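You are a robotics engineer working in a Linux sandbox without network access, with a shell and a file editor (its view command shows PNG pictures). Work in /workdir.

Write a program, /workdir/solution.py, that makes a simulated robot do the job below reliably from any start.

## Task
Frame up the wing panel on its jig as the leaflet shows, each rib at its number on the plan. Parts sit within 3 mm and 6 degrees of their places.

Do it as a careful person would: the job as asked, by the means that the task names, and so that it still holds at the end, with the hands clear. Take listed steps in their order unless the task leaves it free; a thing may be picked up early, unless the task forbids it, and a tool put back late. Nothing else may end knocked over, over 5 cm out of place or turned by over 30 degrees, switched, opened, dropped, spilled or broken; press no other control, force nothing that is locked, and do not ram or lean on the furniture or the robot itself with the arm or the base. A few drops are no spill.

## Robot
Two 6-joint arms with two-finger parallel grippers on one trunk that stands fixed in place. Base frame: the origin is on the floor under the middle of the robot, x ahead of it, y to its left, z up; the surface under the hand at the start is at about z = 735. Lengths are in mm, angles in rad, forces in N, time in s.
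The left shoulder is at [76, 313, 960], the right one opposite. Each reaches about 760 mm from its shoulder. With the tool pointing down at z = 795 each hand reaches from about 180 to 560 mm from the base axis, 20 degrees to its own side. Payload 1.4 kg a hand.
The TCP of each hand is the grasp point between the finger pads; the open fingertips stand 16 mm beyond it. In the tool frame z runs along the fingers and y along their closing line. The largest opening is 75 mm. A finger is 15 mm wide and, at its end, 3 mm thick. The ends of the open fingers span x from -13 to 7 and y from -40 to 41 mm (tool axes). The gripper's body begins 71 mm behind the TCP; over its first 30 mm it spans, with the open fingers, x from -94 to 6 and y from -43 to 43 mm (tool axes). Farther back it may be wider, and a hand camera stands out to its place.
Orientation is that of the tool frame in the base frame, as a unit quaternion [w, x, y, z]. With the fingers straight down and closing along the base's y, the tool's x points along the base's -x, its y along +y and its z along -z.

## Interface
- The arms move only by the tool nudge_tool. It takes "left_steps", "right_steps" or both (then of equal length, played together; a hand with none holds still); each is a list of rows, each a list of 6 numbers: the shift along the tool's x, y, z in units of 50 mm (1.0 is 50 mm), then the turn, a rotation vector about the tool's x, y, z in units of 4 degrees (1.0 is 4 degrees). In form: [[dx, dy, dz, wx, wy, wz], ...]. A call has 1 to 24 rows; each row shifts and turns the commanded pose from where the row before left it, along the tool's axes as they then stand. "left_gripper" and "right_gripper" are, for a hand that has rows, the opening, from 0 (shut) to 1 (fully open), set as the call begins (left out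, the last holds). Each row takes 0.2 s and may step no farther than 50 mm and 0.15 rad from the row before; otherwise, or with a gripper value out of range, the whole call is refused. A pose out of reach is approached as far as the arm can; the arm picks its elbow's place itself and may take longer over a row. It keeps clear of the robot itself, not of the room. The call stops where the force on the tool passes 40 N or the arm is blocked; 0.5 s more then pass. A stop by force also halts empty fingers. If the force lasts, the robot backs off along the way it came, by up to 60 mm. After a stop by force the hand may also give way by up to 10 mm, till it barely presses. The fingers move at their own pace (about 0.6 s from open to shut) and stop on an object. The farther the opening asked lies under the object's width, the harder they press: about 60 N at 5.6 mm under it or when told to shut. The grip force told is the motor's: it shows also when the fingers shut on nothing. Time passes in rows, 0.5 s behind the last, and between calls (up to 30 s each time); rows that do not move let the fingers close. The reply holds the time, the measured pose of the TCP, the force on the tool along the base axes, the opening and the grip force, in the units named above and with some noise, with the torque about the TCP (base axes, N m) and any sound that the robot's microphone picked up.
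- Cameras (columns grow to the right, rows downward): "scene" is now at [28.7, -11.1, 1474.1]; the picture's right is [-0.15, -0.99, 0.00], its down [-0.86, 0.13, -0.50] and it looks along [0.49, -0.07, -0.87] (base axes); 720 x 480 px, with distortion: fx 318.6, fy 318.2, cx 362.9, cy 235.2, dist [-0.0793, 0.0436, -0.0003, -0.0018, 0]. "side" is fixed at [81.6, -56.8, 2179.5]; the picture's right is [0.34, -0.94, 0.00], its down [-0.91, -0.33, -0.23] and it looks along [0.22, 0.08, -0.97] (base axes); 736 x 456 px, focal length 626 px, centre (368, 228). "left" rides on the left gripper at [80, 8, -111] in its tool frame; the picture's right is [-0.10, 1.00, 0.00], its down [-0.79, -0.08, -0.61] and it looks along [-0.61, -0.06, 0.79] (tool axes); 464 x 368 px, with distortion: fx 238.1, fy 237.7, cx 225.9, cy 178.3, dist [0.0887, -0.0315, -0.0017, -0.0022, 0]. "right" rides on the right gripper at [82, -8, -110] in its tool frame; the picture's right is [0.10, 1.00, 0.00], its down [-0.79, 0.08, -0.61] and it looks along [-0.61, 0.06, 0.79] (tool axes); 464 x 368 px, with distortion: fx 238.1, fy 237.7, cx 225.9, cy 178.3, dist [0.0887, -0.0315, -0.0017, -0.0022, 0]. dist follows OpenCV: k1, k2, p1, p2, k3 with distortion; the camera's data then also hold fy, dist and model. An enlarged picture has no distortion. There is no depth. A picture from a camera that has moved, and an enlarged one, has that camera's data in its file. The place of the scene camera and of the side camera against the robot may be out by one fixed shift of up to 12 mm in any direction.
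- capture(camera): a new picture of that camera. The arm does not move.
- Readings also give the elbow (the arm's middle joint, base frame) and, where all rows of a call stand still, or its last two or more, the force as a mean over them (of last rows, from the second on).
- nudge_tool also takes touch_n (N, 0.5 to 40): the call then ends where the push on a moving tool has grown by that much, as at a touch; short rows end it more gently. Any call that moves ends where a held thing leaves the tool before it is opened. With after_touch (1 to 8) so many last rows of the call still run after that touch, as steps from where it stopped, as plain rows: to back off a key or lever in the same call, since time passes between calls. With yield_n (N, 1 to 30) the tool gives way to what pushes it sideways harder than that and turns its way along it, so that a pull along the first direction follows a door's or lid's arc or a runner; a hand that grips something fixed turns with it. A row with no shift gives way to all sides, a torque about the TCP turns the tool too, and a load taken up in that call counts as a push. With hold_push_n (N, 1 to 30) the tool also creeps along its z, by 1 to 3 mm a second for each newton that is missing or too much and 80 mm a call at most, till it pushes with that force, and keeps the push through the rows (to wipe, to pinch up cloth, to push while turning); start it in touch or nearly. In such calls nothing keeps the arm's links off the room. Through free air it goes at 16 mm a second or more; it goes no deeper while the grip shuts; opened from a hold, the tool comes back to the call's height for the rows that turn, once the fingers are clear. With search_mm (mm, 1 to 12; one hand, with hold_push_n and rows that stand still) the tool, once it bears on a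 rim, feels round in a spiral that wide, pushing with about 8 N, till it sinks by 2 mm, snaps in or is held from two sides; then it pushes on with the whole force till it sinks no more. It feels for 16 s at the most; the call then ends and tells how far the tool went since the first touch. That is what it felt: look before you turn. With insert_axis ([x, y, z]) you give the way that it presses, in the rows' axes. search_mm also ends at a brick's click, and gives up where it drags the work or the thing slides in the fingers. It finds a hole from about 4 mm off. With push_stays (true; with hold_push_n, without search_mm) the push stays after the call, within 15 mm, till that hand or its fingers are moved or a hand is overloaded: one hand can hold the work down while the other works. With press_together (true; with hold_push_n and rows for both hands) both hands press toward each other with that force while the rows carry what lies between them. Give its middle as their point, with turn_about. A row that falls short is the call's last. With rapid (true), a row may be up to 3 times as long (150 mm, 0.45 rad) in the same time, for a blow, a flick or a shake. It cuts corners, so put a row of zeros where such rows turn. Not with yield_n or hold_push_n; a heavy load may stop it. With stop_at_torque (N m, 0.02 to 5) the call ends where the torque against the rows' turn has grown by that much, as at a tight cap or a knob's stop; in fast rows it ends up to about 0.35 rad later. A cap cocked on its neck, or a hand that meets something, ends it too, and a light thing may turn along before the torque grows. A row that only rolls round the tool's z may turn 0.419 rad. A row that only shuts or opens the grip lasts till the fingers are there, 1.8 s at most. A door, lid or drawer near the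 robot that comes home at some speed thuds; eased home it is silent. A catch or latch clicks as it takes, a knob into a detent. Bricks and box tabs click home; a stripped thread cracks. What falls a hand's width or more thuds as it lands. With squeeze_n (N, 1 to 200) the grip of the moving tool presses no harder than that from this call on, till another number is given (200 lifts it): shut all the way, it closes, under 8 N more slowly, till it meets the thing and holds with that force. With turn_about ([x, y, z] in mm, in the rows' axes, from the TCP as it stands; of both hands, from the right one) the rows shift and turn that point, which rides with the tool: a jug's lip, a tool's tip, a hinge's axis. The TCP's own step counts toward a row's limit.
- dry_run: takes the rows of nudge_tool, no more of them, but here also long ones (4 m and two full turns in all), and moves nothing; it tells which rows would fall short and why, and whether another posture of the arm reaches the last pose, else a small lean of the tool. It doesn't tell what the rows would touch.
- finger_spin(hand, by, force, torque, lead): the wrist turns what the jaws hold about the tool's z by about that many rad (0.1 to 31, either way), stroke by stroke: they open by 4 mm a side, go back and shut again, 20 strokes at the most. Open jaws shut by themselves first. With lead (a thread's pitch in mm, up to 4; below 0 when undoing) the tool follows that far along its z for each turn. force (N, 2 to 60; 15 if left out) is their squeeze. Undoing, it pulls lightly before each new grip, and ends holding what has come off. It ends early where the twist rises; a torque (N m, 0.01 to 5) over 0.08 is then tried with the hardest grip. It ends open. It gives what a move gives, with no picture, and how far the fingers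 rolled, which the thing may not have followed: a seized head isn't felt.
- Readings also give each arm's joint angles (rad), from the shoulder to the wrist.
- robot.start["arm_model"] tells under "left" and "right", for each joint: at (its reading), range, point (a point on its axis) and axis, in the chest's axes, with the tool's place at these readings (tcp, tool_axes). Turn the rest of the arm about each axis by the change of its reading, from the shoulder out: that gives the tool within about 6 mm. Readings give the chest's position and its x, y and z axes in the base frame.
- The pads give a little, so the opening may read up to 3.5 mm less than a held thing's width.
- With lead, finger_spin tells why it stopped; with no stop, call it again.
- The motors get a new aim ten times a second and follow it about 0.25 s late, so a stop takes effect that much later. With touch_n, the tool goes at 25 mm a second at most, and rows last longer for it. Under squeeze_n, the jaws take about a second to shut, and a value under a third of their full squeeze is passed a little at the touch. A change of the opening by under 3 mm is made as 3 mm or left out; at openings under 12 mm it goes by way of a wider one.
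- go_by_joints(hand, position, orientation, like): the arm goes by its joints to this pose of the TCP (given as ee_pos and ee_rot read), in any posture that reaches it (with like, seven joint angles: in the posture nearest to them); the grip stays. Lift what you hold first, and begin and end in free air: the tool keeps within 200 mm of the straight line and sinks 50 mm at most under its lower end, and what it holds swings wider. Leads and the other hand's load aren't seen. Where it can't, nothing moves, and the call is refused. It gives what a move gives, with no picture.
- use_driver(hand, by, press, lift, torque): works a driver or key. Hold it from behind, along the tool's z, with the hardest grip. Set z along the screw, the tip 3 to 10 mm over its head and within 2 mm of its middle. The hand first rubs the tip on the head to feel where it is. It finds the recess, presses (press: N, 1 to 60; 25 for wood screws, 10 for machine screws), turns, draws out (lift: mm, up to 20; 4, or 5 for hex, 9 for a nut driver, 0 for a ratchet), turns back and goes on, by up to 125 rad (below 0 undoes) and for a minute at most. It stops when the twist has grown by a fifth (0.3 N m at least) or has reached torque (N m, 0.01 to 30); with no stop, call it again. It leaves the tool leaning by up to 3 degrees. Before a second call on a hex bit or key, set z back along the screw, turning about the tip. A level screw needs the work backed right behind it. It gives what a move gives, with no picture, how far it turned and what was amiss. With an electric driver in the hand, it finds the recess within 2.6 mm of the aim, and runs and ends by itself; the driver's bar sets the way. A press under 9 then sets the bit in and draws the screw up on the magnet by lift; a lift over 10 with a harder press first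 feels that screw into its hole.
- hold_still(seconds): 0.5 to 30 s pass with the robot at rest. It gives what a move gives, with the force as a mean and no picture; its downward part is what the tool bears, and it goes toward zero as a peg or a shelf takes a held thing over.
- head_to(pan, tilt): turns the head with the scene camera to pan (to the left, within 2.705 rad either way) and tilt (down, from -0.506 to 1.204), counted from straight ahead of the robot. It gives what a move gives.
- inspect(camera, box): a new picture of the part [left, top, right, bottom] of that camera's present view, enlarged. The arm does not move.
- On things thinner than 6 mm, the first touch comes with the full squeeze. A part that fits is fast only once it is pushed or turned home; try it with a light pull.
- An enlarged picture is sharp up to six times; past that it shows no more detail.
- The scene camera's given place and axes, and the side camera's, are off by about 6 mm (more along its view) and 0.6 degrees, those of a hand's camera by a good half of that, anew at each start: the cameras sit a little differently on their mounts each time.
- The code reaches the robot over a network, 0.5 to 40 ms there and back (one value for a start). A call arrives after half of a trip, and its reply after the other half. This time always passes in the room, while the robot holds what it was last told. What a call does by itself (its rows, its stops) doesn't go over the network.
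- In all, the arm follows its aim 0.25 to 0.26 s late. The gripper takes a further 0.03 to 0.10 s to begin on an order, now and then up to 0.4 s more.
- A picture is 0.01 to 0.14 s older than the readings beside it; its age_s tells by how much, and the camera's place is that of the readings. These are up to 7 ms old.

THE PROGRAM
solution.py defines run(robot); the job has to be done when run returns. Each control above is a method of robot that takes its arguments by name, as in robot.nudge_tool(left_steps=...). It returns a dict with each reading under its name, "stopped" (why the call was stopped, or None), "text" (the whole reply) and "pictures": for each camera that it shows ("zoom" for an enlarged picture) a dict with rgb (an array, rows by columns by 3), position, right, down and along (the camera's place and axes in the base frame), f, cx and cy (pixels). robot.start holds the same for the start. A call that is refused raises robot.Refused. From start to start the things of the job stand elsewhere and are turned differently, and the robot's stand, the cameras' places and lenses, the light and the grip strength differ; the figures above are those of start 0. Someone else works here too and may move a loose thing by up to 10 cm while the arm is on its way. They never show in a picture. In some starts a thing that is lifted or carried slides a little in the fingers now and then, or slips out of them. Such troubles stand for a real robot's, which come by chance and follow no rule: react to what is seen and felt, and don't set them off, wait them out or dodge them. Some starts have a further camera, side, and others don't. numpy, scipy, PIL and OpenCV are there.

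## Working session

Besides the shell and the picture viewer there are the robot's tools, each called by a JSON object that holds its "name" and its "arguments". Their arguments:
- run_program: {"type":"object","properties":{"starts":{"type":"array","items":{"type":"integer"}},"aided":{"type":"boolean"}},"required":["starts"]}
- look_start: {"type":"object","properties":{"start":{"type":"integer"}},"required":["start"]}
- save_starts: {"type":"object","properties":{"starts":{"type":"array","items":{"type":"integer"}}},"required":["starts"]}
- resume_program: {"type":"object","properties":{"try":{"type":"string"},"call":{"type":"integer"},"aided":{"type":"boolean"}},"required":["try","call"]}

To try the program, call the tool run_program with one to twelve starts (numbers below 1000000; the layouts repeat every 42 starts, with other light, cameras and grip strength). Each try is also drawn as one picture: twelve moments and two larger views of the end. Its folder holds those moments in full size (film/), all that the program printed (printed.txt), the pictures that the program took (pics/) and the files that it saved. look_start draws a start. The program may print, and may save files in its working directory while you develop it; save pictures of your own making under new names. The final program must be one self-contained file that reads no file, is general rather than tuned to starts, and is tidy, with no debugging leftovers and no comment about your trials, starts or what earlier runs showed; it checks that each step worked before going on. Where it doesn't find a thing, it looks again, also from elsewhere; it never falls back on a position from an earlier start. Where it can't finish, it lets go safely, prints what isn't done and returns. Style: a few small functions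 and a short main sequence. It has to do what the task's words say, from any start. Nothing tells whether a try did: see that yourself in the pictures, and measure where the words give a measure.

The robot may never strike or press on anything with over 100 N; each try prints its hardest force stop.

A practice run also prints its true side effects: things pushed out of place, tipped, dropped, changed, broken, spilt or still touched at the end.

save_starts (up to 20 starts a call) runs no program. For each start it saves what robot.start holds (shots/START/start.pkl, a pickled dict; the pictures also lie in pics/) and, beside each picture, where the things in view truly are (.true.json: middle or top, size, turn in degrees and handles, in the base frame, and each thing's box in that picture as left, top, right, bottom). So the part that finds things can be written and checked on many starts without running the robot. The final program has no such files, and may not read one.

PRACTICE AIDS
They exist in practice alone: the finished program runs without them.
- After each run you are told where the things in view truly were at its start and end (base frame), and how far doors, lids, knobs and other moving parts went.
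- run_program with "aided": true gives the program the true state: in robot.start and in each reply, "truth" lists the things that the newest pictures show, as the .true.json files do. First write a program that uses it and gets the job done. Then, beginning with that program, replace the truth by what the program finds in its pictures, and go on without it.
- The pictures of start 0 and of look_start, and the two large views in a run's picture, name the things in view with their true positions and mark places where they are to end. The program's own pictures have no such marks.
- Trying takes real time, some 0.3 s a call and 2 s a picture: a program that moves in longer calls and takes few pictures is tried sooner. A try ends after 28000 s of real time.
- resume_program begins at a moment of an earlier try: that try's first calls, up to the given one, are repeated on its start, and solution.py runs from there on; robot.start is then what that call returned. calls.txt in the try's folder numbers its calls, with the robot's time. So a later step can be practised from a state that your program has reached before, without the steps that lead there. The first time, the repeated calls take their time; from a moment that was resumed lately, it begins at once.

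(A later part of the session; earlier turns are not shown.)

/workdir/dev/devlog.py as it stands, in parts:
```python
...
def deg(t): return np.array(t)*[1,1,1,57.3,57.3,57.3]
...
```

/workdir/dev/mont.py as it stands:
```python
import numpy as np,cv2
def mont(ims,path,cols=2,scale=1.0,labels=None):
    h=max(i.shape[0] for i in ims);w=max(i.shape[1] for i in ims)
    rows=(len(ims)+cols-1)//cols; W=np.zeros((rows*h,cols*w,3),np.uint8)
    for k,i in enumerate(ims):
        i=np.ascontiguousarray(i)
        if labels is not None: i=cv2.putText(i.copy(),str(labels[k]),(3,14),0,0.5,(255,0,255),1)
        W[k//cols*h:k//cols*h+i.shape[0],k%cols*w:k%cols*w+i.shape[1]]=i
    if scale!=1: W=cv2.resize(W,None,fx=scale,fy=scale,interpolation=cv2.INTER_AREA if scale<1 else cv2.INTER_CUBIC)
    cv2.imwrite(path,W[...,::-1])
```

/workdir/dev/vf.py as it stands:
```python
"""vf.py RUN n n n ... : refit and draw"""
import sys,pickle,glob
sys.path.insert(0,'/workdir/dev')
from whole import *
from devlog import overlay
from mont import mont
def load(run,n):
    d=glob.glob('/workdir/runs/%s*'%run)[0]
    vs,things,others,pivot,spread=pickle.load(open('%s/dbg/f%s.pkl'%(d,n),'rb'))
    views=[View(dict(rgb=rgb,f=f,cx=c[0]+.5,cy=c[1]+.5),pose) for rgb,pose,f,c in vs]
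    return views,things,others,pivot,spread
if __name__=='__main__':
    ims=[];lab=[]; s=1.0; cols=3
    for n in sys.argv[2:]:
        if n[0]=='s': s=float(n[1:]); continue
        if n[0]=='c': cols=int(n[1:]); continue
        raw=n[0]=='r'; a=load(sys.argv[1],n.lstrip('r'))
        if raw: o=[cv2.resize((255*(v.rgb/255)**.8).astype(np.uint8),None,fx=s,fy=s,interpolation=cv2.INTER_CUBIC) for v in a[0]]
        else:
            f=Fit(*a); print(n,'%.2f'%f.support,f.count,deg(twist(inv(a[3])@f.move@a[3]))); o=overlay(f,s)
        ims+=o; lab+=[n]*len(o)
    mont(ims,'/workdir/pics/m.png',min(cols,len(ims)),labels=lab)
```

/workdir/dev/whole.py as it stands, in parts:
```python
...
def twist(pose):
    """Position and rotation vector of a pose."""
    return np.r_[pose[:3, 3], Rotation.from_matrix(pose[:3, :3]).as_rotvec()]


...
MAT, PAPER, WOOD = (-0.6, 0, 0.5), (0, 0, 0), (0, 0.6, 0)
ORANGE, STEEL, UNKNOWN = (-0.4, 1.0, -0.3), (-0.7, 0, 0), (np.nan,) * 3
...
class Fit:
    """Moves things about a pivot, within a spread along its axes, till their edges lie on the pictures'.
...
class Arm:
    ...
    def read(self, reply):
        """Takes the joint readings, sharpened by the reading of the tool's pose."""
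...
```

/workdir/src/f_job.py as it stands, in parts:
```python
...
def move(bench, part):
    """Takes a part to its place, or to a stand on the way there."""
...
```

```bash
cd /workdir/runs; show(){ awk -v a="checkpoint $2" 'index($0,"checkpoint"){f=index($0,a)} f' 028_start$1/printed.txt | grep -v "register\|locate" | cut -c1-130 | sed 's/doubt.*\[f/[f/; s/doubt.*//' | sed -n "$3"; }; show 8 "trailing" 2,40p | grep -v "  sight"; show 11 "trailing" 2,200p | grep -v "^ *\[\|^rib\|^parts\|^top\|^tip\|^spar" | awk 'NR<12 || NR>52'
```

```text
plan trailing edge 61.25 right [  52.46   -2.96   10.79  -49.91   17.71 -168.48] [ 60.86   5.8    0.    -0.    -0.   -96.04] 
      settle 1 4.18 [ 2.09 -0.69  3.81  0.11 -0.48 -0.13] 
      settle 2 0.59 [-0.3  -0.17 -0.5  -0.13 -0.    0.26] 
  closed 20.30 51.00 [ 0.02 -0.01  0.67  0.07  0.07  0.11] 
      settle 1 1.22 [ 0.05 -0.98  1.72 -0.08  0.09  0.1 ] 
  at [ 2.94  0.39 26.82  0.03  0.35  0.24] true [ 62.   6.  29. -90.   1.]
      settle 3 0.57 [ 0.04 -0.36  0.38 -0.08 -0.25  0.11] 
      lower [ 1.19  0.01  4.2   0.06 -0.39 -0.18] [-0.9 -1.3  4.2] 
  at [ 1.75 -0.8   9.49 -0.01 -0.34 -0.25] true [ 63.   5.  13. -90.   0.]
  down off 2.61 0.59 rest 9.04 
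      settle 1 1.40 [-0.31  0.63 -0.43  0.36  0.06  0.18] 
  at [-0.73  1.1  18.72  0.37  0.26  0.18] true [ 59.   7.  21. -90.   1.]
      settle 2 0.20 [-0.04 -0.18  0.13 -0.05 -0.08  0.01] 
      lower [ 0.82 -0.08  4.44 -0.02 -0.23 -0.12] [-1.1 -1.2  4.7] 
  at [ 1.22 -0.46  9.41 -0.04 -0.13 -0.1 ] true [ 62.   6.  13. -90.   0.]
  down off 1.57 0.30 rest 9.24 
      settle 1 0.67 [-0.21 -0.54  0.17 -0.09  0.09 -0.05] 
  at [-0.34 -0.35 18.94 -0.06  0.09  0.01] true [ 60.   6.  22. -90.   1.]
      settle 5 0.49 [-0.29 -0.05  0.1   0.04  0.09 -0.07] 
      lower [ 0.94  0.24  4.03  0.08 -0.05 -0.21] [-0.8 -2.1  3.8] 
  at [ 1.39  0.16  9.52  0.08  0.28 -0.23] true [ 62.   7.  13. -90.   1.]
  down off 2.15 0.72 rest 9.04 
      settle 1 1.02 [-0.55 -0.24 -0.01 -0.07 -0.19 -0.2 ] 
  at [-0.78 -0.77 18.   -0.15 -0.46 -0.16] true [ 59.   6.  21. -90.   1.]
      settle 3 0.53 [-0.07 -0.3  -0.24  0.06 -0.02 -0.11] 
      lower [ 1.14  0.44  4.45  0.2  -0.33 -0.15] [-0.9 -2.2  5.5] 
  at [ 1.61  0.7   9.71  0.25  0.31 -0.21] true [ 62.   7.  13. -90.   1.]
  down off 2.31 2.14 rest 8.34 
trailing edge: the trailing edge does not go in
      settle 3 1.54 [ 0.65 -0.16  1.56  0.14 -0.19 -0.16] 
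      lower [-1.49 -0.75  1.91 -0.04  0.38 -0.15] [-7.3 -2.4  4.3] 
plan trailing edge 61.25 left [-52.46  -2.96  10.79  11.67 -32.88  -3.46] [ 60.86   5.8    0.    -0.    -0.   -96.04] 
      settle 1 5.09 [ 0.38  1.78  4.93  0.15 -0.13  0.32] 
      settle 2 1.18 [-0.82 -0.49 -0.98 -0.45  0.31  0.3 ] 
  closed 20.40 53.80 [-0.47 -0.51  0.72 -0.    0.21 -0.39] 
      settle 1 1.99 [-0.61  1.01  4.7   0.04 -0.3   0.1 ] 
  sight trailing edge 0.80 265 moved [ 0.55  0.8   0.31 -5.36  3.19  1.53] [f36]
  at [ 3.68  0.01 26.09  3.99  4.84  1.53] true [ 63.   5.  28. -89.   7.]
      settle 9 0.61 [ 0.12  0.39 -0.59  0.06 -0.03  0.06] 
      lower [ 1.24  0.12  8.98  0.04 -0.2   0.31] [-2.1  2.2  7. ] 
  sight trailing edge 0.40 124 moved [-0.48  3.51  2.77 -2.82  1.75  0.44] [f40]
trailing edge: the trailing edge is not where it should be
      settle 2 1.96 [-1.21  1.35 -0.39 -0.1   0.12  0.07] 
      lower [-2.64  1.37  1.71  0.06  0.54  0.24] [-9.8  4.   4.9] 
jig [0.33 0.88] [ 0.17 -0.16 -0.   -0.    0.   -0.  ] [f76]
trailing edge 0.91 [134.09   5.98  -4.06   0.27  -0.26 -89.39] 
plan trailing edge 61.25 left [-52.46  -2.96  10.79  11.67 -32.88  -3.46] [ 60.86   5.8    0.    -0.    -0.   -96.04] 
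      settle 1 6.19 [-2.09  0.11  6.   -0.1  -0.14  0.1 ] 
      settle 16 2.74 [ 1.88 -0.16  2.28 -0.11 -0.63  0.1 ] 
  closed 20.40 53.80 [ 0.21  0.15  2.82  0.03 -0.17 -0.19] 
      settle 2 0.79 [ 0.51  0.54  0.55  0.03  0.   -0.01] 
  sight trailing edge 0.82 260 moved [ 0.86  1.06 -1.25 -4.92  0.68  0.33] [f82]
  at [ 3.08  0.26 23.29  1.34  4.84  0.28] true [ 62.   6.  25. -90.   6.]
      settle 5 0.60 [-0.    0.47 -0.19  0.13 -0.02  0.07] 
      lower [-0.34  0.44  4.2   0.18  0.15  0.1 ] [-1.7  2.4  6. ] 
  sight trailing edge 0.84 297 moved [-0.07  0.25 -0.31 -0.99  0.07 -0.  ] [f86]
  at [-0.06  0.26 10.07  0.38  1.08  0.08] true [ 61.   5.  14. -90.   1.]
  down off 0.31 1.44 rest 10.40 
  sight trailing edge 0.62 297 moved [-0.04  2.83 -6.77 18.29 -0.05 -0.83] [f90]
  at [  2.96   0.01   3.33  -1.58 -17.1   -0.8 ] true [ 62.   5.   8. -91.  25.]
PLACED trailing edge False 5.98 7.70 
plan trailing edge 14.00 left [ -7.46   0.    12.24   0.   -33.     0.  ] [ 60.86   5.8    0.    -0.    -0.   -96.04] 
      settle 1 1.33 [ 0.93 -1.54 -0.42  0.04 -0.14 -0.28] 
      settle 16 6.94 [ 3.2  -0.89  6.4  -0.41 -0.67  0.08] 
  closed 20.70 53.70 [-0.74 -0.07 -3.15  0.04  0.1  -0.24] 
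      settle 9 0.94 [-0.61  0.51 -0.51  0.06 -0.08  0.05] 
  sight trailing edge 0.83 252 moved [ 1.11  0.02 -1.72  0.53 -0.81  0.53] [f96]
  at [-1.67  0.3  23.73 -0.68 -0.43  0.82] true [ 59.   6.  22. -89.   0.]
      settle 16 5.04 [-3.72  0.22 -7.44  0.23  0.63 -0.14] 
      lower [ 2.12 -1.79 10.14 -0.03 -0.38  0.04] [-0.9  0.6  3. ] 
  sight trailing edge 0.86 294 moved [ 0.21 -0.05  0.06 -2.   -0.17 -0.02] [f100]
  at [ 1.2  -1.4   6.7  -0.03  1.47  0.02] true [ 62.   5.  10. -90.   1.]
  down off 1.41 7.54 rest 0.07 
      settle 1 1.58 [-1.11  0.08 -2.79  0.3   0.45  0.06] 
  sight trailing edge 0.81 291 moved [-0.26 -0.17 -0.74  0.18  0.03 -0.07] [f104]
  at [ 0.06 -0.1  15.46  0.27  0.23 -0.1 ] true [ 61.   5.  19. -90.   1.]
      settle 3 0.58 [-0.18 -0.28 -1.13 -0.04  0.01  0.05] 
      lower [ 1.74 -1.02  8.89 -0.03 -0.17  0.12] [-5.3  3.   3.1] 
  sight trailing edge 0.77 245 moved [ 1.99  0.23  0.97 -0.27 -1.25  0.19] [f108]
  at [ 1.38 -3.29  6.23 -1.23  0.29  0.42] true [ 62.   5.   8. -90.   1.]
  down off 3.47 10.51 rest 0 
      settle 3 2.27 [ 1.47 -0.13  2.18  0.   -0.08 -0.21] 
  sight trailing edge 0.71 266 moved [-3.15 -0.3  -2.21  0.45 -0.13 -0.07] [f112]
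  at [ 0.99  3.36 18.97 -0.13 -0.52 -0.4 ] true [ 61.   8.  22. -90.   0.]
      settle 6 0.78 [ 0.09 -0.75 -0.03  0.01 -0.13  0.01] 
      lower [ 2.22 -1.84  9.85 -0.12 -0.53  0.03] [ 7.9 -1.4  6.3] 
  sight trailing edge 0.83 278 moved [ 0.74  0.2   1.91 -0.42  0.17 -0.09] [f116]
  at [ 2.72 -2.44  7.54  0.05 -0.19  0.03] true [ 63.   3.  11. -90.   0.]
  down off 2.82 7.81 rest 0 
      settle 2 2.28 [-1.16 -0.41 -1.97  0.15  0.23 -0.26] 
  sight trailing edge 0.79 289 moved [ 0.42  0.12  0.1  -0.22  0.02  0.03] [f120]
  at [-1.12 -0.9  16.31  0.2   0.59 -0.21] true [ 58.   5.  20. -90.   1.]
      settle 6 0.58 [-0.34  0.18  0.73  0.13 -0.11  0.02] 
      lower [-0.3   0.43  3.62  0.46  0.27  0.14] [-4.9  4.2  3.7] 
  sight trailing edge 0.89 276 moved [-0.14 -0.09  0.08 -0.04 -0.16 -0.08] [f124]
  at [0.28 0.54 0.79 0.26 0.12 0.05] true [ 60.   6.   4. -90.   0.]
  down off 0.56 1.19 rest 0.45 
  sight trailing edge 0.86 328 moved [ 0.07  0.06 -1.51  0.28 -0.34  0.  ] [f128]
  at [ 0.34  0.45 -0.68 -0.11 -0.12  0.05] true [ 60.   6.   3. -90.   0.]
PLACED trailing edge True 0.51 1.02 
```

```bash
cd /workdir/runs; for s in 1 2 5 8 11 14; do echo "== $s"; python3 - $s <<'E'
import sys,re,numpy as np
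for l in open('028_start%s/printed.txt'%sys.argv[1]):
    m=re.match(r'\s+sight (.*) (\d\.\d\d) (\d+) moved \[(.*?)\].*(\[f\d+\])',l)
    if m:
        v=np.array(m[4].split(),float)
        if float(m[2])<.56 or (np.abs(v)>[2.5,2.5,3.5,3.5,2.5,1.5]).any():
            if not (m[1] in('tip block','trailing edge') and v[2]<-4 and float(m[2])>.7): print(m[1],m[2],v,m[5])
    m=re.match(r'\s+locate (\d\.\d\d) (\d+) \[(.*?)\].*(\[f\d+\])',l)
    if m:
        v=np.array(m[3].split(),float)
        if float(m[1])<.6 or np.abs(v).max()>3: print('locate',m[1],v,m[4])
    m=re.match(r'\s+register (\d\.\d\d) (\d+) \[(.*?)\].*(\[f\d+\])',l)
    if m and float(m[1])<.5: print('register',m[1],m[2],m[3],m[4])
E
done; awk -v a="checkpoint tip" 'index($0,"checkpoint"){f=index($0,a)} f' 028_start2/printed.txt | head -18 | cut -c1-150
```

```text
== 1
rib W8 0.69 [ 0.14 -0.4   0.04 -4.48  0.2   0.04] [f175]
locate 0.90 [ 4.6   0.08 -0.01  0.05  0.01 -0.06] [f179]
locate 0.35 [ 1.63  0.64 -0.    0.22  0.01  5.55] [f206]
== 2
locate 0.89 [ 3.79  4.06  0.08  0.3  -0.02 -0.38] [f125]
locate 0.90 [ 4.95  0.55 -0.11  0.08  0.02 -0.33] [f149]
top spar 0.47 [-1.69  0.11 -1.43  0.76  0.61  0.03] [f181]
top spar 0.43 [ 0.22  0.2  -0.05  0.49 -0.07 -0.07] [f185]
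register 0.35 406  5.73 -3.22  1.37 -0.8  -0.47  0.05 [f186]
locate 0.21 [ -1.29 -10.42   0.04  -0.14   0.02  -2.11] [f187]
register 0.46 207  5.15 -0.82  1.98  1.48  0.26 -0.02 [f191]
locate 0.07 [-0.17  1.74 -0.01 -0.02  0.01 -0.08] [f192]
== 5
trailing edge 0.60 [ 3.61 -0.47  0.29  0.35 -0.5  -0.28] [f65]
locate 0.83 [ 5.88 -0.13  0.09 -0.04 -0.    0.32] [f83]
rib W1 0.73 [-0.79 -0.22  0.37 -0.69  5.81 -0.18] [f89]
locate 0.51 [-0.17  0.17  0.12  0.04 -0.02  1.49] [f162]
locate 0.56 [ 0.33  0.17  0.04  0.15 -0.01 -0.28] [f178]
top spar 0.54 [-0.09 -0.    0.03 -0.95  0.01 -0.02] [f220]
== 8
rib W1 0.64 [ 0.29  0.44 -0.04 -1.18 -0.3   1.57] [f100]
rib W1 0.65 [-0.24 -0.91 -0.23  4.07  0.42 -1.53] [f103]
locate 0.90 [ 3.46 -0.42  0.23  0.11 -0.03  0.22] [f204]
top spar 0.47 [ 0.44  0.08  2.05 -3.33 -0.12 -0.13] [f219]
top spar 0.41 [-0.55 -0.28 -0.97 -1.31 -0.06  0.1 ] [f223]
top spar 0.33 [-0.48  0.22  1.03 -0.08 -0.31  0.05] [f227]
== 11
leading edge 0.81 [ 0.09 -0.17 -3.53  0.04  0.03 -0.03] [f30]
trailing edge 0.80 [ 0.55  0.8   0.31 -5.36  3.19  1.53] [f36]
trailing edge 0.40 [-0.48  3.51  2.77 -2.82  1.75  0.44] [f40]
trailing edge 0.82 [ 0.86  1.06 -1.25 -4.92  0.68  0.33] [f82]
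trailing edge 0.62 [-0.04  2.83 -6.77 18.29 -0.05 -0.83] [f90]
trailing edge 0.71 [-3.15 -0.3  -2.21  0.45 -0.13 -0.07] [f112]
locate 0.88 [ 3.98  0.27  0.26  0.06 -0.02  0.24] [f162]
locate 0.84 [ 4.84  0.5   0.29  0.2  -0.04  0.43] [f186]
locate 0.90 [ 4.43 -0.21 -0.02  0.14 -0.   -0.16] [f254]
== 14
locate 0.88 [ 3.13  4.32  0.08  0.2  -0.01 -0.14] [f159]
== checkpoint tip block calls 521 robot time 1169.9 real 2030 cpu 133
plan tip block 74.00 right [ -6.46 -19.77  21.74  -8.64 -32.24 -29.16] [-166.14  233.59  -16.      0.      0.     90.01] 
      settle 1 4.23 [-0.21 -1.02  4.17  0.   -0.05  0.  ] 
   register 0.35 406 [ 5.73 -3.22  1.37 -0.8  -0.47  0.05] [f186]
  locate 0.21 61 [ -1.29 -10.42   0.04  -0.14   0.02  -2.11] doubt [0.49 0.22 0.27 0.19 0.1  0.29] [f187]
tip block: the tip block is not where it was
jig [0.31 0.83] [0.46 0.06 0.   0.   0.   0.  ] [f188]
parts
 [[0.89]] 
tip block 0.89 [ 135.21 -264.27  -16.07   -0.11   -0.1    84.9 ] 
plan tip block 74.00 right [ -6.46 -19.77  21.74  -8.64 -32.24 -29.16] [-166.45  233.67  -16.      0.      0.     90.01] 
      settle 1 4.20 [-2.25 -2.73  3.39  0.06  0.33  0.04] 
   register 0.79 630 [ 3.22 -3.56  1.06 -0.69 -0.12  0.24] [f189]
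  locate 0.86 255 [ 0.19 -0.25 -0.2  -0.09  0.01 -0.34] doubt [0.21 0.12 0.16 0.17 0.08 0.15] [f190]
      settle 3 0.62 [-0.37 -0.8   0.04  0.07  0.22  0.03] 
  closed 44.20 60.40 [ 0.97 -0.23  1.37 -0.15 -0.09  0.19] 
      settle 2 1.92 [ 1.65 -0.34  1.34  0.05 -0.04 -0.19] 
      lower [ 2.43  3.55  9.72  0.98 -0.59 -0.31] [-0.1 -1.3  8.4] 
```

```bash
cd /workdir/runs; show(){ awk -v a="checkpoint $2" 'index($0,"checkpoint"){f=index($0,a)} f' 028_start$1/printed.txt | cut -c1-150 | sed 's/doubt.*\[f/[f/; s/doubt.*//' | sed -n "$3"; }; show 11 "rib W7" 1,9p; sed -n 676,686p 028_start11/calls.txt; show 5 "rib W3" 1,200p | grep -v "^ *\[\|^rib W[4-9]\|^parts\|^top\|^tip\|^spar\|register" | head -50;  show 14 "top spar" 1,12p; show 8 "rib W1" 1,50p | grep -v "register\|TRUTH"
```

```text
== checkpoint rib W7 calls 676 robot time 1515.2 real 2492 cpu 178
plan rib W7 5.00 right [ 11.31   0.    26.04   0.   -15.     0.  ] [-34.5 -80.    0.    0.    0.    0. ] 
      settle 1 2.31 [ 0.77  3.09 -0.08  0.31 -0.45  0.17] 
   register 0.88 348 [ 0.03  2.11 -4.21  0.88 -0.13 -0.07] [f229]
  locate 0.88 155 [ 0.02  0.02 -0.    0.16 -0.01  0.02] [f230]
      settle 1 1.27 [0.81 1.51 0.39 0.11 0.14 0.03] 
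        STOPPED stopped in row 1 (right hand): the force on the tool passed its limit at 40 N (the readings are from after the stop); the commanded po
SHORT ['stops so far: 1, the hardest at 40 N', 'stopped in row 1 (right hand): the force on the tool passed its limit at 40 N (the readings are from a
rib W7: the right arm stopped in row 1 (right hand): the force on the tool passed its limit at 40 N (the readings are from after the stop); the comman
676 1515.5 s inspect
677 1520.9 s nudge_tool
678 1526.3 s nudge_tool
679 1529.3 s nudge_tool
680 1531.8 s nudge_tool
681 1531.8 s inspect
682 1533.7 s nudge_tool
683 1536.3 s nudge_tool
684 1537.2 s nudge_tool
685 1539.5 s nudge_tool
686 1544.0 s nudge_tool
== checkpoint rib W3 calls 376 robot time 859.0 real 1405 cpu 88
plan rib W3 14.00 right [  6.54   0.    28.04   0.   -33.     0.  ] [-34.5 100.    0.    0.    0.    0. ] 
      settle 1 2.22 [ 1.13 -1.19  1.92  0.08 -0.26 -0.57] 
  locate 0.89 190 [-0.47  0.05  0.23 -0.06  0.    0.04] [f111]
      settle 1 0.17 [ 0.02 -0.14 -0.14  0.1   0.12  0.37] 
  closed 2.80 53.60 [-0.74  0.42  0.41  0.07  0.17 -0.34] 
        TRUTH slotted spar web [358.  89. 772. -90.   2.] change [0. 0. 0. 0. 2.]
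      settle 3 2.74 [-0.53 -1.86 -3.95 -0.76 -0.2   0.2 ] 
        STOPPED stopped in row 12 (left hand): the arm was blocked (arm near the other arm); the commanded pose is now the measured one
SHORT ['stops so far: 1', 'stopped in row 12 (left hand): the arm was blocked (arm near the other arm); the commanded pose is now the measured one'] 
rib W3: the left arm stopped in row 12 (left hand): the arm was blocked (arm near the other arm); the commanded pose is now the measured one
        TRUTH slotted spar web [358.  89. 772. -90.   0.] change [ 0.  0.  0.  0. -2.]
      settle 13 2.99 [ 1.09 -2.47 -0.53 -0.21  0.43 -0.4 ] 
      lower [ 2.43  1.45  5.14  0.31 -0.31 -0.2 ] [ 1.4 -2.6  8.9] 
jig [0.21 0.86] [ 0.12 -0.7  -0.    0.    0.   -0.  ] [f113]
rib W3 0.90 [-127.2   -74.8   -15.57   -0.06   -0.1    89.85] 
plan rib W3 14.00 right [  6.54   0.    28.04   0.   -33.     0.  ] [-34.5 100.    0.    0.    0.    0. ] 
      settle 1 8.90 [ 6.71 -2.33  7.36  0.41  0.13  0.05] 
  locate 0.87 198 [-0.52 -0.08  0.    0.01  0.01 -0.15] [f115]
      settle 15 2.27 [ 0.65 -2.74 -0.85 -0.63  0.59 -0.17] 
  closed 3.10 53.50 [ 2.56  0.68  0.84 -0.56 -0.54  0.14] 
      settle 8 1.62 [ 0.82 -0.39 -4.31 -0.14 -0.01  0.07] 
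  sight rib W3 0.75 213 moved [ 0.35  0.03 -0.08 -0.66  0.21  0.37] [f118]
  at [ 1.05 -1.74 26.38 -0.9   0.54  0.54] true [ -9. 100.  41. -90.   1.]
      settle 12 0.93 [ 0.16 -0.48 -1.83 -0.23  0.22 -0.05] 
        TRUTH rib1 [385. 269. 775. -90.   2.] change [0. 0. 0. 0. 2.]
        TRUTH rib2 [384. 225. 775. -90.   3.] change [0. 1. 0. 0. 3.]
      lower [-0.45  0.52  7.63  0.12 -0.26 -0.12] [0.8 0.6 2.6] 
  sight rib W3 0.80 158 moved [-0.34 -0.22 -0.27 -0.34  0.3  -0.3 ] [f121]
  at [ 0.31 -0.01  3.68 -0.13 -0.15 -0.15] true [-10. 101.  15. -90.   0.]
  down off 0.32 3.93 rest 0 
        TRUTH rib1 [385. 269. 775. -90.   0.] change [ 0.  0.  0.  0. -2.]
        TRUTH rib2 [384. 224. 775. -90.   0.] change [ 0. -1.  0.  0. -3.]
      settle 1 0.82 [ 0.27 -0.25 -2.42 -0.01 -0.   -0.02] 
  sight rib W3 0.81 204 moved [ 0.19  0.19  0.04  0.52 -0.13  0.26] [f124]
  at [ 0.01  0.08 20.83  0.46 -0.04  0.15] true [-11. 101.  32. -90.   0.]
      settle 7 0.82 [ 0.69  0.13  0.72  0.11 -0.08 -0.16] 
        TRUTH slotted spar web [359.  90. 772. -90.   5.] change [1. 0. 0. 0. 5.]
      lower [ 3.37  3.5  19.39  0.67 -1.34 -0.29] [1.5 4.4 8. ] 
  sight rib W3 0.79 200 moved [ 1.04  0.04  0.35 -0.05  0.51  0.01] [f127]
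  at [ 4.58  3.81 16.93  0.55 -1.23 -0.29] true [ -7. 104.  29. -91.   1.]
  down off 4.60 18.92 rest 0 
        TRUTH slotted spar web [358.  90. 772. -90.   0.] change [-1.  0.  0.  0. -5.]
      settle 1 2.20 [-0.55  1.79  2.5   0.25  0.01  0.05] 
  sight rib W3 0.84 211 moved [-1.12  0.05 -0.26  0.33 -0.35 -0.06] [f130]
  at [-1.09  1.99 24.58  0.67  0.03  0.01] true [-12. 102.  36. -90.   0.]
      settle 13 1.05 [ 0.73  0.11 -2.06 -0.03  0.07  0.21] 
        TRUTH slotted spar web [359.  90. 772. -90.   5.] change [1. 0. 0. 0. 5.]
      lower [ 3.47  1.76 19.88  0.19 -1.97 -0.16] [3.7 9.7 9.7] 
  sight rib W3 0.79 190 moved [ 1.34 -0.05  0.13  0.5   0.82 -0.27] [f133]
== checkpoint top spar calls 440 robot time 982.8 real 1734 cpu 123
plan top spar 0.00 left [-20.9    0.    16.57   0.    -5.     0.  ] [-34.5   11.7   15.08   0.91   0.91 -90.  ] 
SHORT ["left hand out of reach, approached as far as the arm can: row 8 (row 8: the arm would meet the robot's body; short by 6.0 mm and 0.0 rad)"] 
top spar: the left arm fell short
jig [0.3  0.85] [ 0.22  0.09 -0.01  0.   -0.    0.  ] [f169]
parts
 [[0.72 0.  ]
 [0.   0.89]] 
top spar 0.72 [-165.22   -0.21   -4.84    0.07    0.02  -90.01] 
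tip block 0.89 [ 119.16 -312.08  -15.93    0.     -0.1    86.08] 
plan top spar 0.00 left [-20.9    0.    16.57   0.    -5.     0.  ] [-34.5   11.7   15.08   0.91   0.91 -90.  ] 
      settle 1 0.18 [ 0.16  0.21  0.09 -0.08  0.14 -0.26] 
== checkpoint rib W1 calls 256 robot time 551.5 real 955 cpu 93
plan rib W1 14.00 right [  6.54   0.    29.84   0.   -33.     0.  ] [-34.5 190.    0.    0.    0.    0. ] 
      settle 1 5.76 [-2.16 -3.43 -4.97  0.62  0.15  0.06] 
  locate 0.86 218 [-0.32  0.06  0.19 -0.   -0.    0.08] [f94]
      settle 1 0.93 [ 1.2   0.29  0.21 -0.16 -0.28 -0.13] 
  closed 2.80 50.70 [-0.37 -0.5  -0.08 -0.15  0.42  0.13] 
      settle 5 3.10 [-2.28 -1.39 -1.92 -0.23  0.52  0.19] 
  sight rib W1 0.69 198 moved [ 0.6   0.1   0.03  0.14 -0.04 -0.36] [f97]
  at [-1.13 -6.73 23.42 -1.37  0.31 -0.05] true [ -9. 184.  34. -90.   1.]
      settle 16 1.58 [-0.53 -0.53 -4.37 -0.17  0.06  0.  ] 
      lower [ 0.32  0.31  4.   -0.18 -0.21 -0.06] [ 1.2 -1.3  3.8] 
  sight rib W1 0.64 112 moved [ 0.29  0.44 -0.04 -1.18 -0.3   1.57] [f100]
  at [ 0.84  0.35  0.19 -1.56 -0.5   1.31] true [ -7. 191.  13. -90.   0.]
  down off 2.69 1.11 rest 0 
      settle 1 1.54 [-1.29 -0.14 -0.44 -0.16  0.38  0.18] 
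  sight rib W1 0.65 187 moved [-0.24 -0.91 -0.23  4.07  0.42 -1.53] [f103]
  at [-1.95 -0.13 24.42  4.03  0.85 -1.27] true [-10. 189.  36. -91.   2.]
      settle 16 5.01 [-2.52 -3.57 -2.99 -0.65  0.8   0.06] 
```

```bash
cd /workdir/dev; python3 vf.py 028_start8 227 s1.4 c3; cp ../pics/m.png ../pics/m1.png; python3 vf.py 028_start2 185 s1.4 c3; python3 -c "
import cv2,numpy as np
a,b=cv2.imread('../pics/m1.png'),cv2.imread('../pics/m.png'); w=max(a.shape[1],b.shape[1])
cv2.imwrite('../pics/m.png',np.vstack([cv2.copyMakeBorder(x,0,0,0,w-x.shape[1],0) for x in (a,b)]))"
```

```text
227 0.32 78 [-0.48  0.21  1.02 -0.16 -0.31  0.05]
185 0.40 105 [ 0.27  0.2  -0.01  0.7  -0.1  -0.09]
```

View /workdir/pics/m.png

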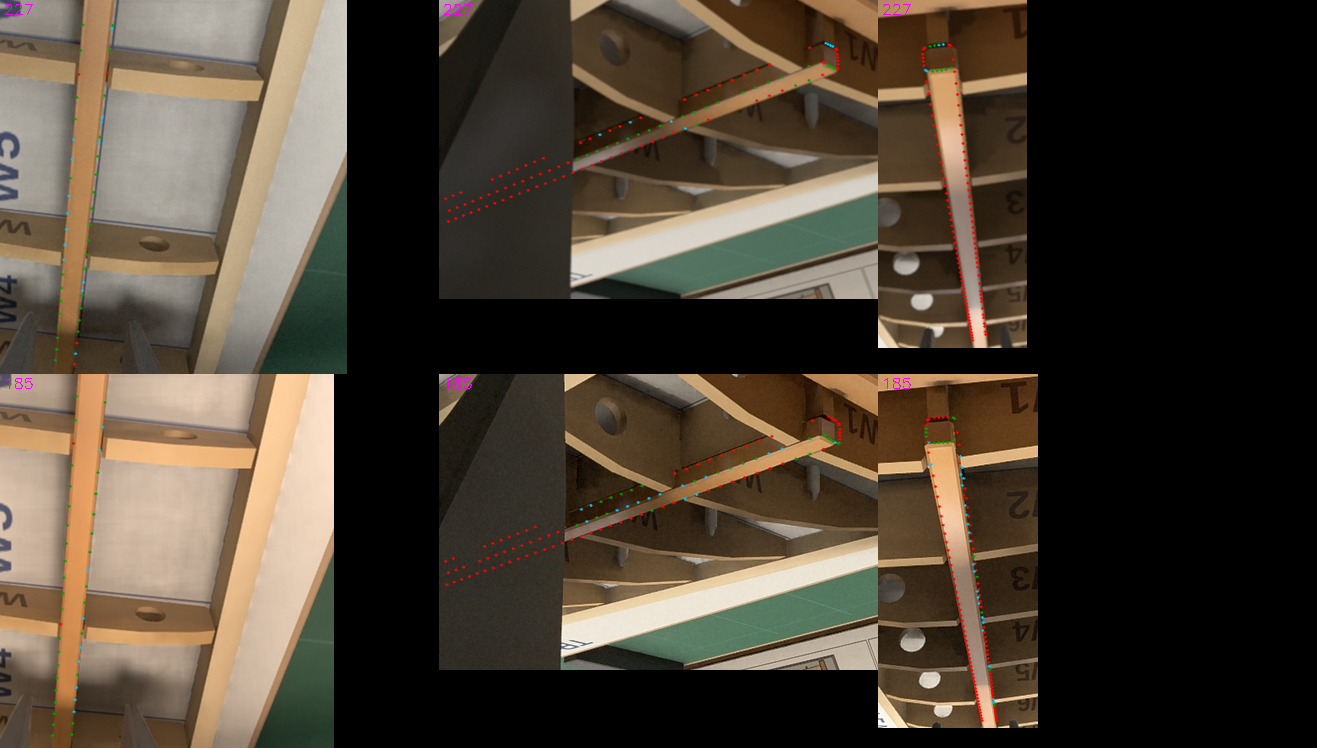

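```bash
cd /workdir/dev; cat > t17.py <<'E'
from vf import *
for run,tag in (('028_start5','spar_web'),):
    bench,start=pickle.load(open('../runs/%s/dbg/%s.pkl'%(run,tag),'rb'))
    a=bench.arms[0]; print(a.q,a.aim,a.reply['left_joint angles'],start['arm_model']['left']['range'])
import re
for s in (1,2,5,8,11,14):
    ns=re.findall(r'(?:sight top spar|top spar 0\.).*\[f(\d+)\]',open('../runs/028_start%d/printed.txt'%s).read())[-3:]
    for n in ns:
        v,t,o,p,sp=load('028_start%d/'%s,n); row=[]
        for look in (ORANGE,(-0.2,0.8,-0.1),(0,0.75,-0.1),WOOD):
            t[0][0].looks[:]=look
            f=Fit(v,t,o,p,sp); row.append('%.2f %d %s'%(f.support,f.count,deg(twist(inv(p)@f.move@p))[:3]))
        print(s,n,' | '.join(row))
E
python3 t17.py
```

```text
[0.39 1.05 0.92 1.21 1.58 1.89] [0.38 1.06 0.93 1.19 1.58 1.92] [0.386, 1.052, 0.0, 0.923, 1.206, 1.578, 1.894] [[-2.58309, 3.01942], [-1.53589, 2.05949], [0.0, 0.0], [0.03491, 3.05433], [-1.53589, 1.53589], [0.03491, 3.10669], [-2.05949, 2.05949]]Traceback (most recent call last):
  File "/workdir/dev/t17.py", line 9, in <module>
    v,t,o,p,sp=load('028_start%d/'%s,n); row=[]
               ~~~~^^^^^^^^^^^^^^^^^^^^
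  File "/workdir/dev/vf.py", line 9, in load
    vs,things,others,pivot,spread=pickle.load(open('%s/dbg/f%s.pkl'%(d,n),'rb'))
                                              ~~~~^^^^^^^^^^^^^^^^^^^^^^^^^^^^^
FileNotFoundError: [Errno 2] No such file or directory: '/workdir/runs/028_start1/film/dbg/f194.pkl'
```

```bash
cd /workdir; ls; wc -l src/*; cat src/a_geo* src/b_shapes*
```

```text
dev
pics
runs
shots
solution.py
src
start0
      0 src/__pycache__
     50 src/a_geo.py
    177 src/b_shapes.py
    266 src/c_vision.py
    239 src/d_arm.py
    257 src/e_bench.py
    211 src/f_job.py
   1200 total
import copy
import itertools

import cv2
import numpy as np
from numpy.linalg import inv, norm
from scipy.ndimage import gaussian_filter1d
from scipy.optimize import least_squares, linear_sum_assignment
from scipy.spatial.transform import Rotation

from devlog import note, deg, checkpoint, resume, spy  #DEV
# ---------------------------------------------------------------- geometry (mm, rad)

DEG = np.pi / 180
X, Y, Z = np.eye(3)


def frame(shift=(0, 0, 0), turn=(0, 0, 0)):
    """A pose from a position and a rotation vector."""
    pose = np.eye(4)
    pose[:3, :3] = cv2.Rodrigues(np.array(turn, float))[0]
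    pose[:3, 3] = shift
    return pose


def twist(pose):
    """Position and rotation vector of a pose."""
    return np.r_[pose[:3, 3], Rotation.from_matrix(pose[:3, :3]).as_rotvec()]


def from_axes(position, axes):
    pose = frame(position)
    u, _, v = np.linalg.svd(np.transpose(axes))
    pose[:3, :3] = u @ v
    return pose


def carry(pose, points):
    return np.asarray(points, float) @ pose[:3, :3].T + pose[:3, 3]


def gap(a, b):
    """Shift and turn that lead from pose a to pose b, along the outer axes."""
    return np.r_[b[:3, 3] - a[:3, 3], Rotation.from_matrix(b[:3, :3] @ a[:3, :3].T).as_rotvec()]


def unit(v):
    return v / (norm(v, axis=-1, keepdims=True) + 1e-12)


from a_geo import *
# ---------------------------------------------------------------- shapes of the kit

# How a surface looks: its log brightness, log red/blue and log green/red.
MAT, PAPER, WOOD = (-0.6, 0, 0.5), (0, 0, 0), (0, 0.6, 0)
ORANGE, STEEL, UNKNOWN = (-0.4, 1.0, -0.3), (-0.7, 0, 0), (np.nan,) * 3


class Shape:
    """Flat faces, with points along their edges and along any printed lines."""

    def __init__(self):
        self.faces, self.normals = [], np.zeros((0, 3))
        self.looks, self.patch = np.zeros((0, 3)), np.zeros(0, int)
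        self.edges, self.lines, self.corners = np.zeros((0, 8)), np.zeros((0, 6)), np.zeros((0, 3))

    @staticmethod
    def along(a, b):
        count = int(np.ceil(1.3 * norm(b - a) ** 0.7))
        steps = (np.arange(count)[:, None] + 1) / (count + 1)
        return np.c_[a + steps * (b - a), np.tile(unit(b - a), (count, 1))]

    def line(self, a, b):
        self.lines = np.r_[self.lines, self.along(np.r_[a, 0.], np.r_[b, 0.])]

    def loft(self, rings, look, smooth=False):
        """Adds the solid whose cross-sections are these rings of points."""
        rings = np.array(rings, float)
        points, first = rings.reshape(-1, 3), len(self.faces)
        index = np.arange(len(points)).reshape(rings.shape[:2])
        loops = [index[0, ::-1], index[-1]]
        loops += [np.array([a[i - 1], a[i], b[i], b[i - 1]])
                  for a, b in zip(index, index[1:]) for i in range(len(a))]
        areas = np.array([np.cross(points[f], points[np.roll(f, -1)]).sum(0) for f in loops])
        normals = unit(areas) * np.sign(sum(a @ points[f[0]] for a, f in zip(areas, loops)))
        owner = {(a, b): first + k for k, f in enumerate(loops) for a, b in zip(f, np.roll(f, -1))}
        for (a, b), face in owner.items():
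            if a < b:
                row = self.along(points[a], points[b])
                self.edges = np.r_[self.edges, np.c_[row, np.tile([face, owner[b, a]], (len(row), 1))]]
        self.faces += [points[f] for f in loops]
        self.normals = np.r_[self.normals, normals]
        self.looks = np.r_[self.looks, np.tile(look, (len(loops), 1))]
        self.patch = np.r_[self.patch, first + np.arange(len(loops)) * (not smooth)]
        self.corners = np.r_[self.corners, points]
        return self

    def plate(self, outline, axis, low, high, look):
        """Adds an outline drawn out along one axis."""
        return self.loft([np.insert(np.array(outline, float), axis, w, 1) for w in (low, high)], look)

    def post(self, x, y, profile, look):
        turn = np.arange(12) * np.pi / 6
        return self.loft([np.c_[x + r * np.cos(turn), y + r * np.sin(turn), z + 0 * turn]
                          for r, z in profile], look, smooth=True)


def box(a0, a1, b0, b1, bevel=0.0):
    if not bevel:
        return [(a0, b0), (a1, b0), (a1, b1), (a0, b1)]
    return [(a0 + bevel, b0), (a1 - bevel, b0), (a1, b0 + bevel), (a1, b1 - bevel),
            (a1 - bevel, b1), (a0 + bevel, b1), (a0, b1 - bevel), (a0, b0 + bevel)]


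def slot(at, width, mouth, floor, bevel):
    """Outline of a slot with a bevelled mouth, toward growing first coordinate."""
    lip = mouth + bevel * np.sign(floor - mouth)
    a, b = at - width / 2, at + width / 2
    return [(a - bevel, mouth), (a, lip), (a, floor), (b, floor), (b, lip), (b + bevel, mouth)]


# The jig's frame: origin in the middle of the plan, x to the trailing edge, y to the root.
SPAR_X, MAT_Z, RAIL_Z = -34.5, -16.0, -4.0


def station(k):
    return 190 - 45.0 * k


def taper(y, root, tip):
    """What is root at the first rib and tip at the last one, at this y."""
    return root + (tip - root) * (station(0) - y) / 360


def leading(y):
    return taper(y, -84.58, -66.81)


def trailing(y):
    return taper(y, 69.28, 31.28)


def web_height(y):
    return taper(y, 18.7, 11.4)


def rib_height(k):
    return taper(station(k), 24.6, 17.4)


def jig_shape():
    jig = Shape().loft([np.insert(box(b - 107, 107 - b, b - 235, 235 - b), 2, z, 1)
                        for b, z in ((0, MAT_Z + 1.2), (0, -1.1), (1.1, -0.05))], WOOD)
    jig.plate(box(-103.45, 104.7, -230.05, 230.05), 2, -0.05, 0, PAPER)
    jig.plate(box(198.5, 209.6, 0, 12.35, 1), 0, -100.7, 97.8, ORANGE)
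    jig.plate(box(74.5, 80.5, 0, 3, 1), 0, SPAR_X - 5.5, SPAR_X + 5.5, ORANGE)
    pins = [(17.7, station(k) + side, 10) for k in range(9) for side in (-4.3, 4.3)]
    pins += [(36.75, -188.6, 7), (-71.4, -188.6, 10), (-0.3, -192.05, 7.8), (-42.35, -192.05, 7.8)]
    for y in (167.5, -147.5):
        for middle, half, height in ((SPAR_X, 4.4, 9), (leading(y) - 4.5, 6.85, 10), (trailing(y) + 11, 13.35, 7)):
            pins += [(middle - half, y, height), (middle + half, y, height)]
    for x, y, height in pins:
        jig.post(x, y, ((2, 0), (2, height - 3.6), (0.9, height)), STEEL)
    for y in map(station, range(9)):
        for side in (-2.49, 2.49):
            jig.line((leading(y), y + side), (trailing(y), y + side))
    for x in (lambda y: SPAR_X - 2.92, lambda y: SPAR_X + 2.92, leading, lambda y: leading(y) - 9.06,
              trailing, lambda y: trailing(y) + 21.97):
        jig.line((x(190), 190), (x(-175), -175))
    return jig


def rib_shape(k):
    """Origin at the foot of its slot, x to the tail."""
    nose, chord, depth = taper(station(k), np.array([-49.05, 151.86, 9.45]), np.array([-31.3, 96.09, 5.6]))
    tail, height = nose + chord, rib_height(k)
    top = [(nose + x * chord, z * height) for x, z in ((0, 0.71), (0.05, 0.83), (0.17, 0.98), (0.55, 0.91), (0.8, 0.64))]
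    top[3:3] = slot(0, 6.5, height, height - 5.9, 1)
    foot = [(nose, 1), (nose + 1, 0)] + slot(0, 4.6, 0, depth, 1.25) + [(tail - 1, 0), (tail, 1)]
    return Shape().plate(top + [(tail, 6.65)] + foot[::-1], 1, -2, 2, WOOD)


def web_shape():
    """Origin at the middle of its foot, x to the tip."""
    top = [(-188, web_height(198))]
    for y in map(station, range(9)):
        top += slot(10 - y, 4.6, web_height(y), web_height(y) / 2 - 0.35, 1.25)
    foot = [(-188, 0)] + slot(-67.5, 6.6, 0, 3.4, 1) + [(188, 0)]
    return Shape().plate(top + [(188, web_height(-178))] + foot[::-1], 1, -2, 2, WOOD)


def strip_shape(half_length, half_width, sweep, *heights):
    """A wedge along x with ends cut askew, from the heights of its two sides at the root and at the tip."""
    return Shape().loft([[(x + y * sweep, y, z) for y, z in np.c_[np.array([-1, 1, 1, -1]) * half_width, (0, 0, rear, front)]]
                         for x, (front, rear) in zip((-half_length, half_length), heights)], WOOD)


def tip_shape():
    """Origin at the middle of the foot of its flat side, x along that side to the trailing edge, y to the root."""
    turn = np.linspace(0, np.pi, 11)
    outline = [(46.2, 0), *zip(46.2 * np.cos(turn), -13 - 34 * np.sin(turn)), (-46.2, 0)]
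    outline += slot(-16.45, 7, 0, -6.2, 0)[1:-1] + slot(35.65, 7, 0, -6.2, 0)[1:-1]
    tip = Shape().plate(outline, 2, 0, 12, WOOD)
    for x in (-24.4, 17.6):
        tip.post(x, -19, ((2.6, 12), (2.6, 12.05)), (-1.2, 0.6, 0))
    return tip


def fingertip_shape(width):
    """The very ends of the fingers, in the tool's frame."""
    tips = Shape()
    for side in (-1, 1):
        tips.loft([np.insert(box(back, 6.6, side * (width / 2 + 0.1), side * (width / 2 + thick)), 2, z, 1)
                   for back, thick, z in ((-3.75, 3.0, 16), (-18.2, 5.8, 0))], (-2, 0, 0))
    tips.edges = tips.edges[tips.edges[:, 2] > 1]
    return tips


def hand_shape(width):
    """Generous outlines of the fingers and the gripper's body, in the tool's frame."""
    hand = Shape().plate(box(-96, 10, -46, 46), 2, -190, -62, UNKNOWN)
    for side in (-1, 1):
        hand.loft([np.insert(box(back, 8.5, side * (width / 2 - 0.5), side * (width / 2 + thick)), 2, z, 1)
                   for back, thick, z in ((-7, 5, 18), (-32, 12, -12), (-96, 34, -62))], UNKNOWN)
    return hand

wc: src/__pycache__: Is a directory
```

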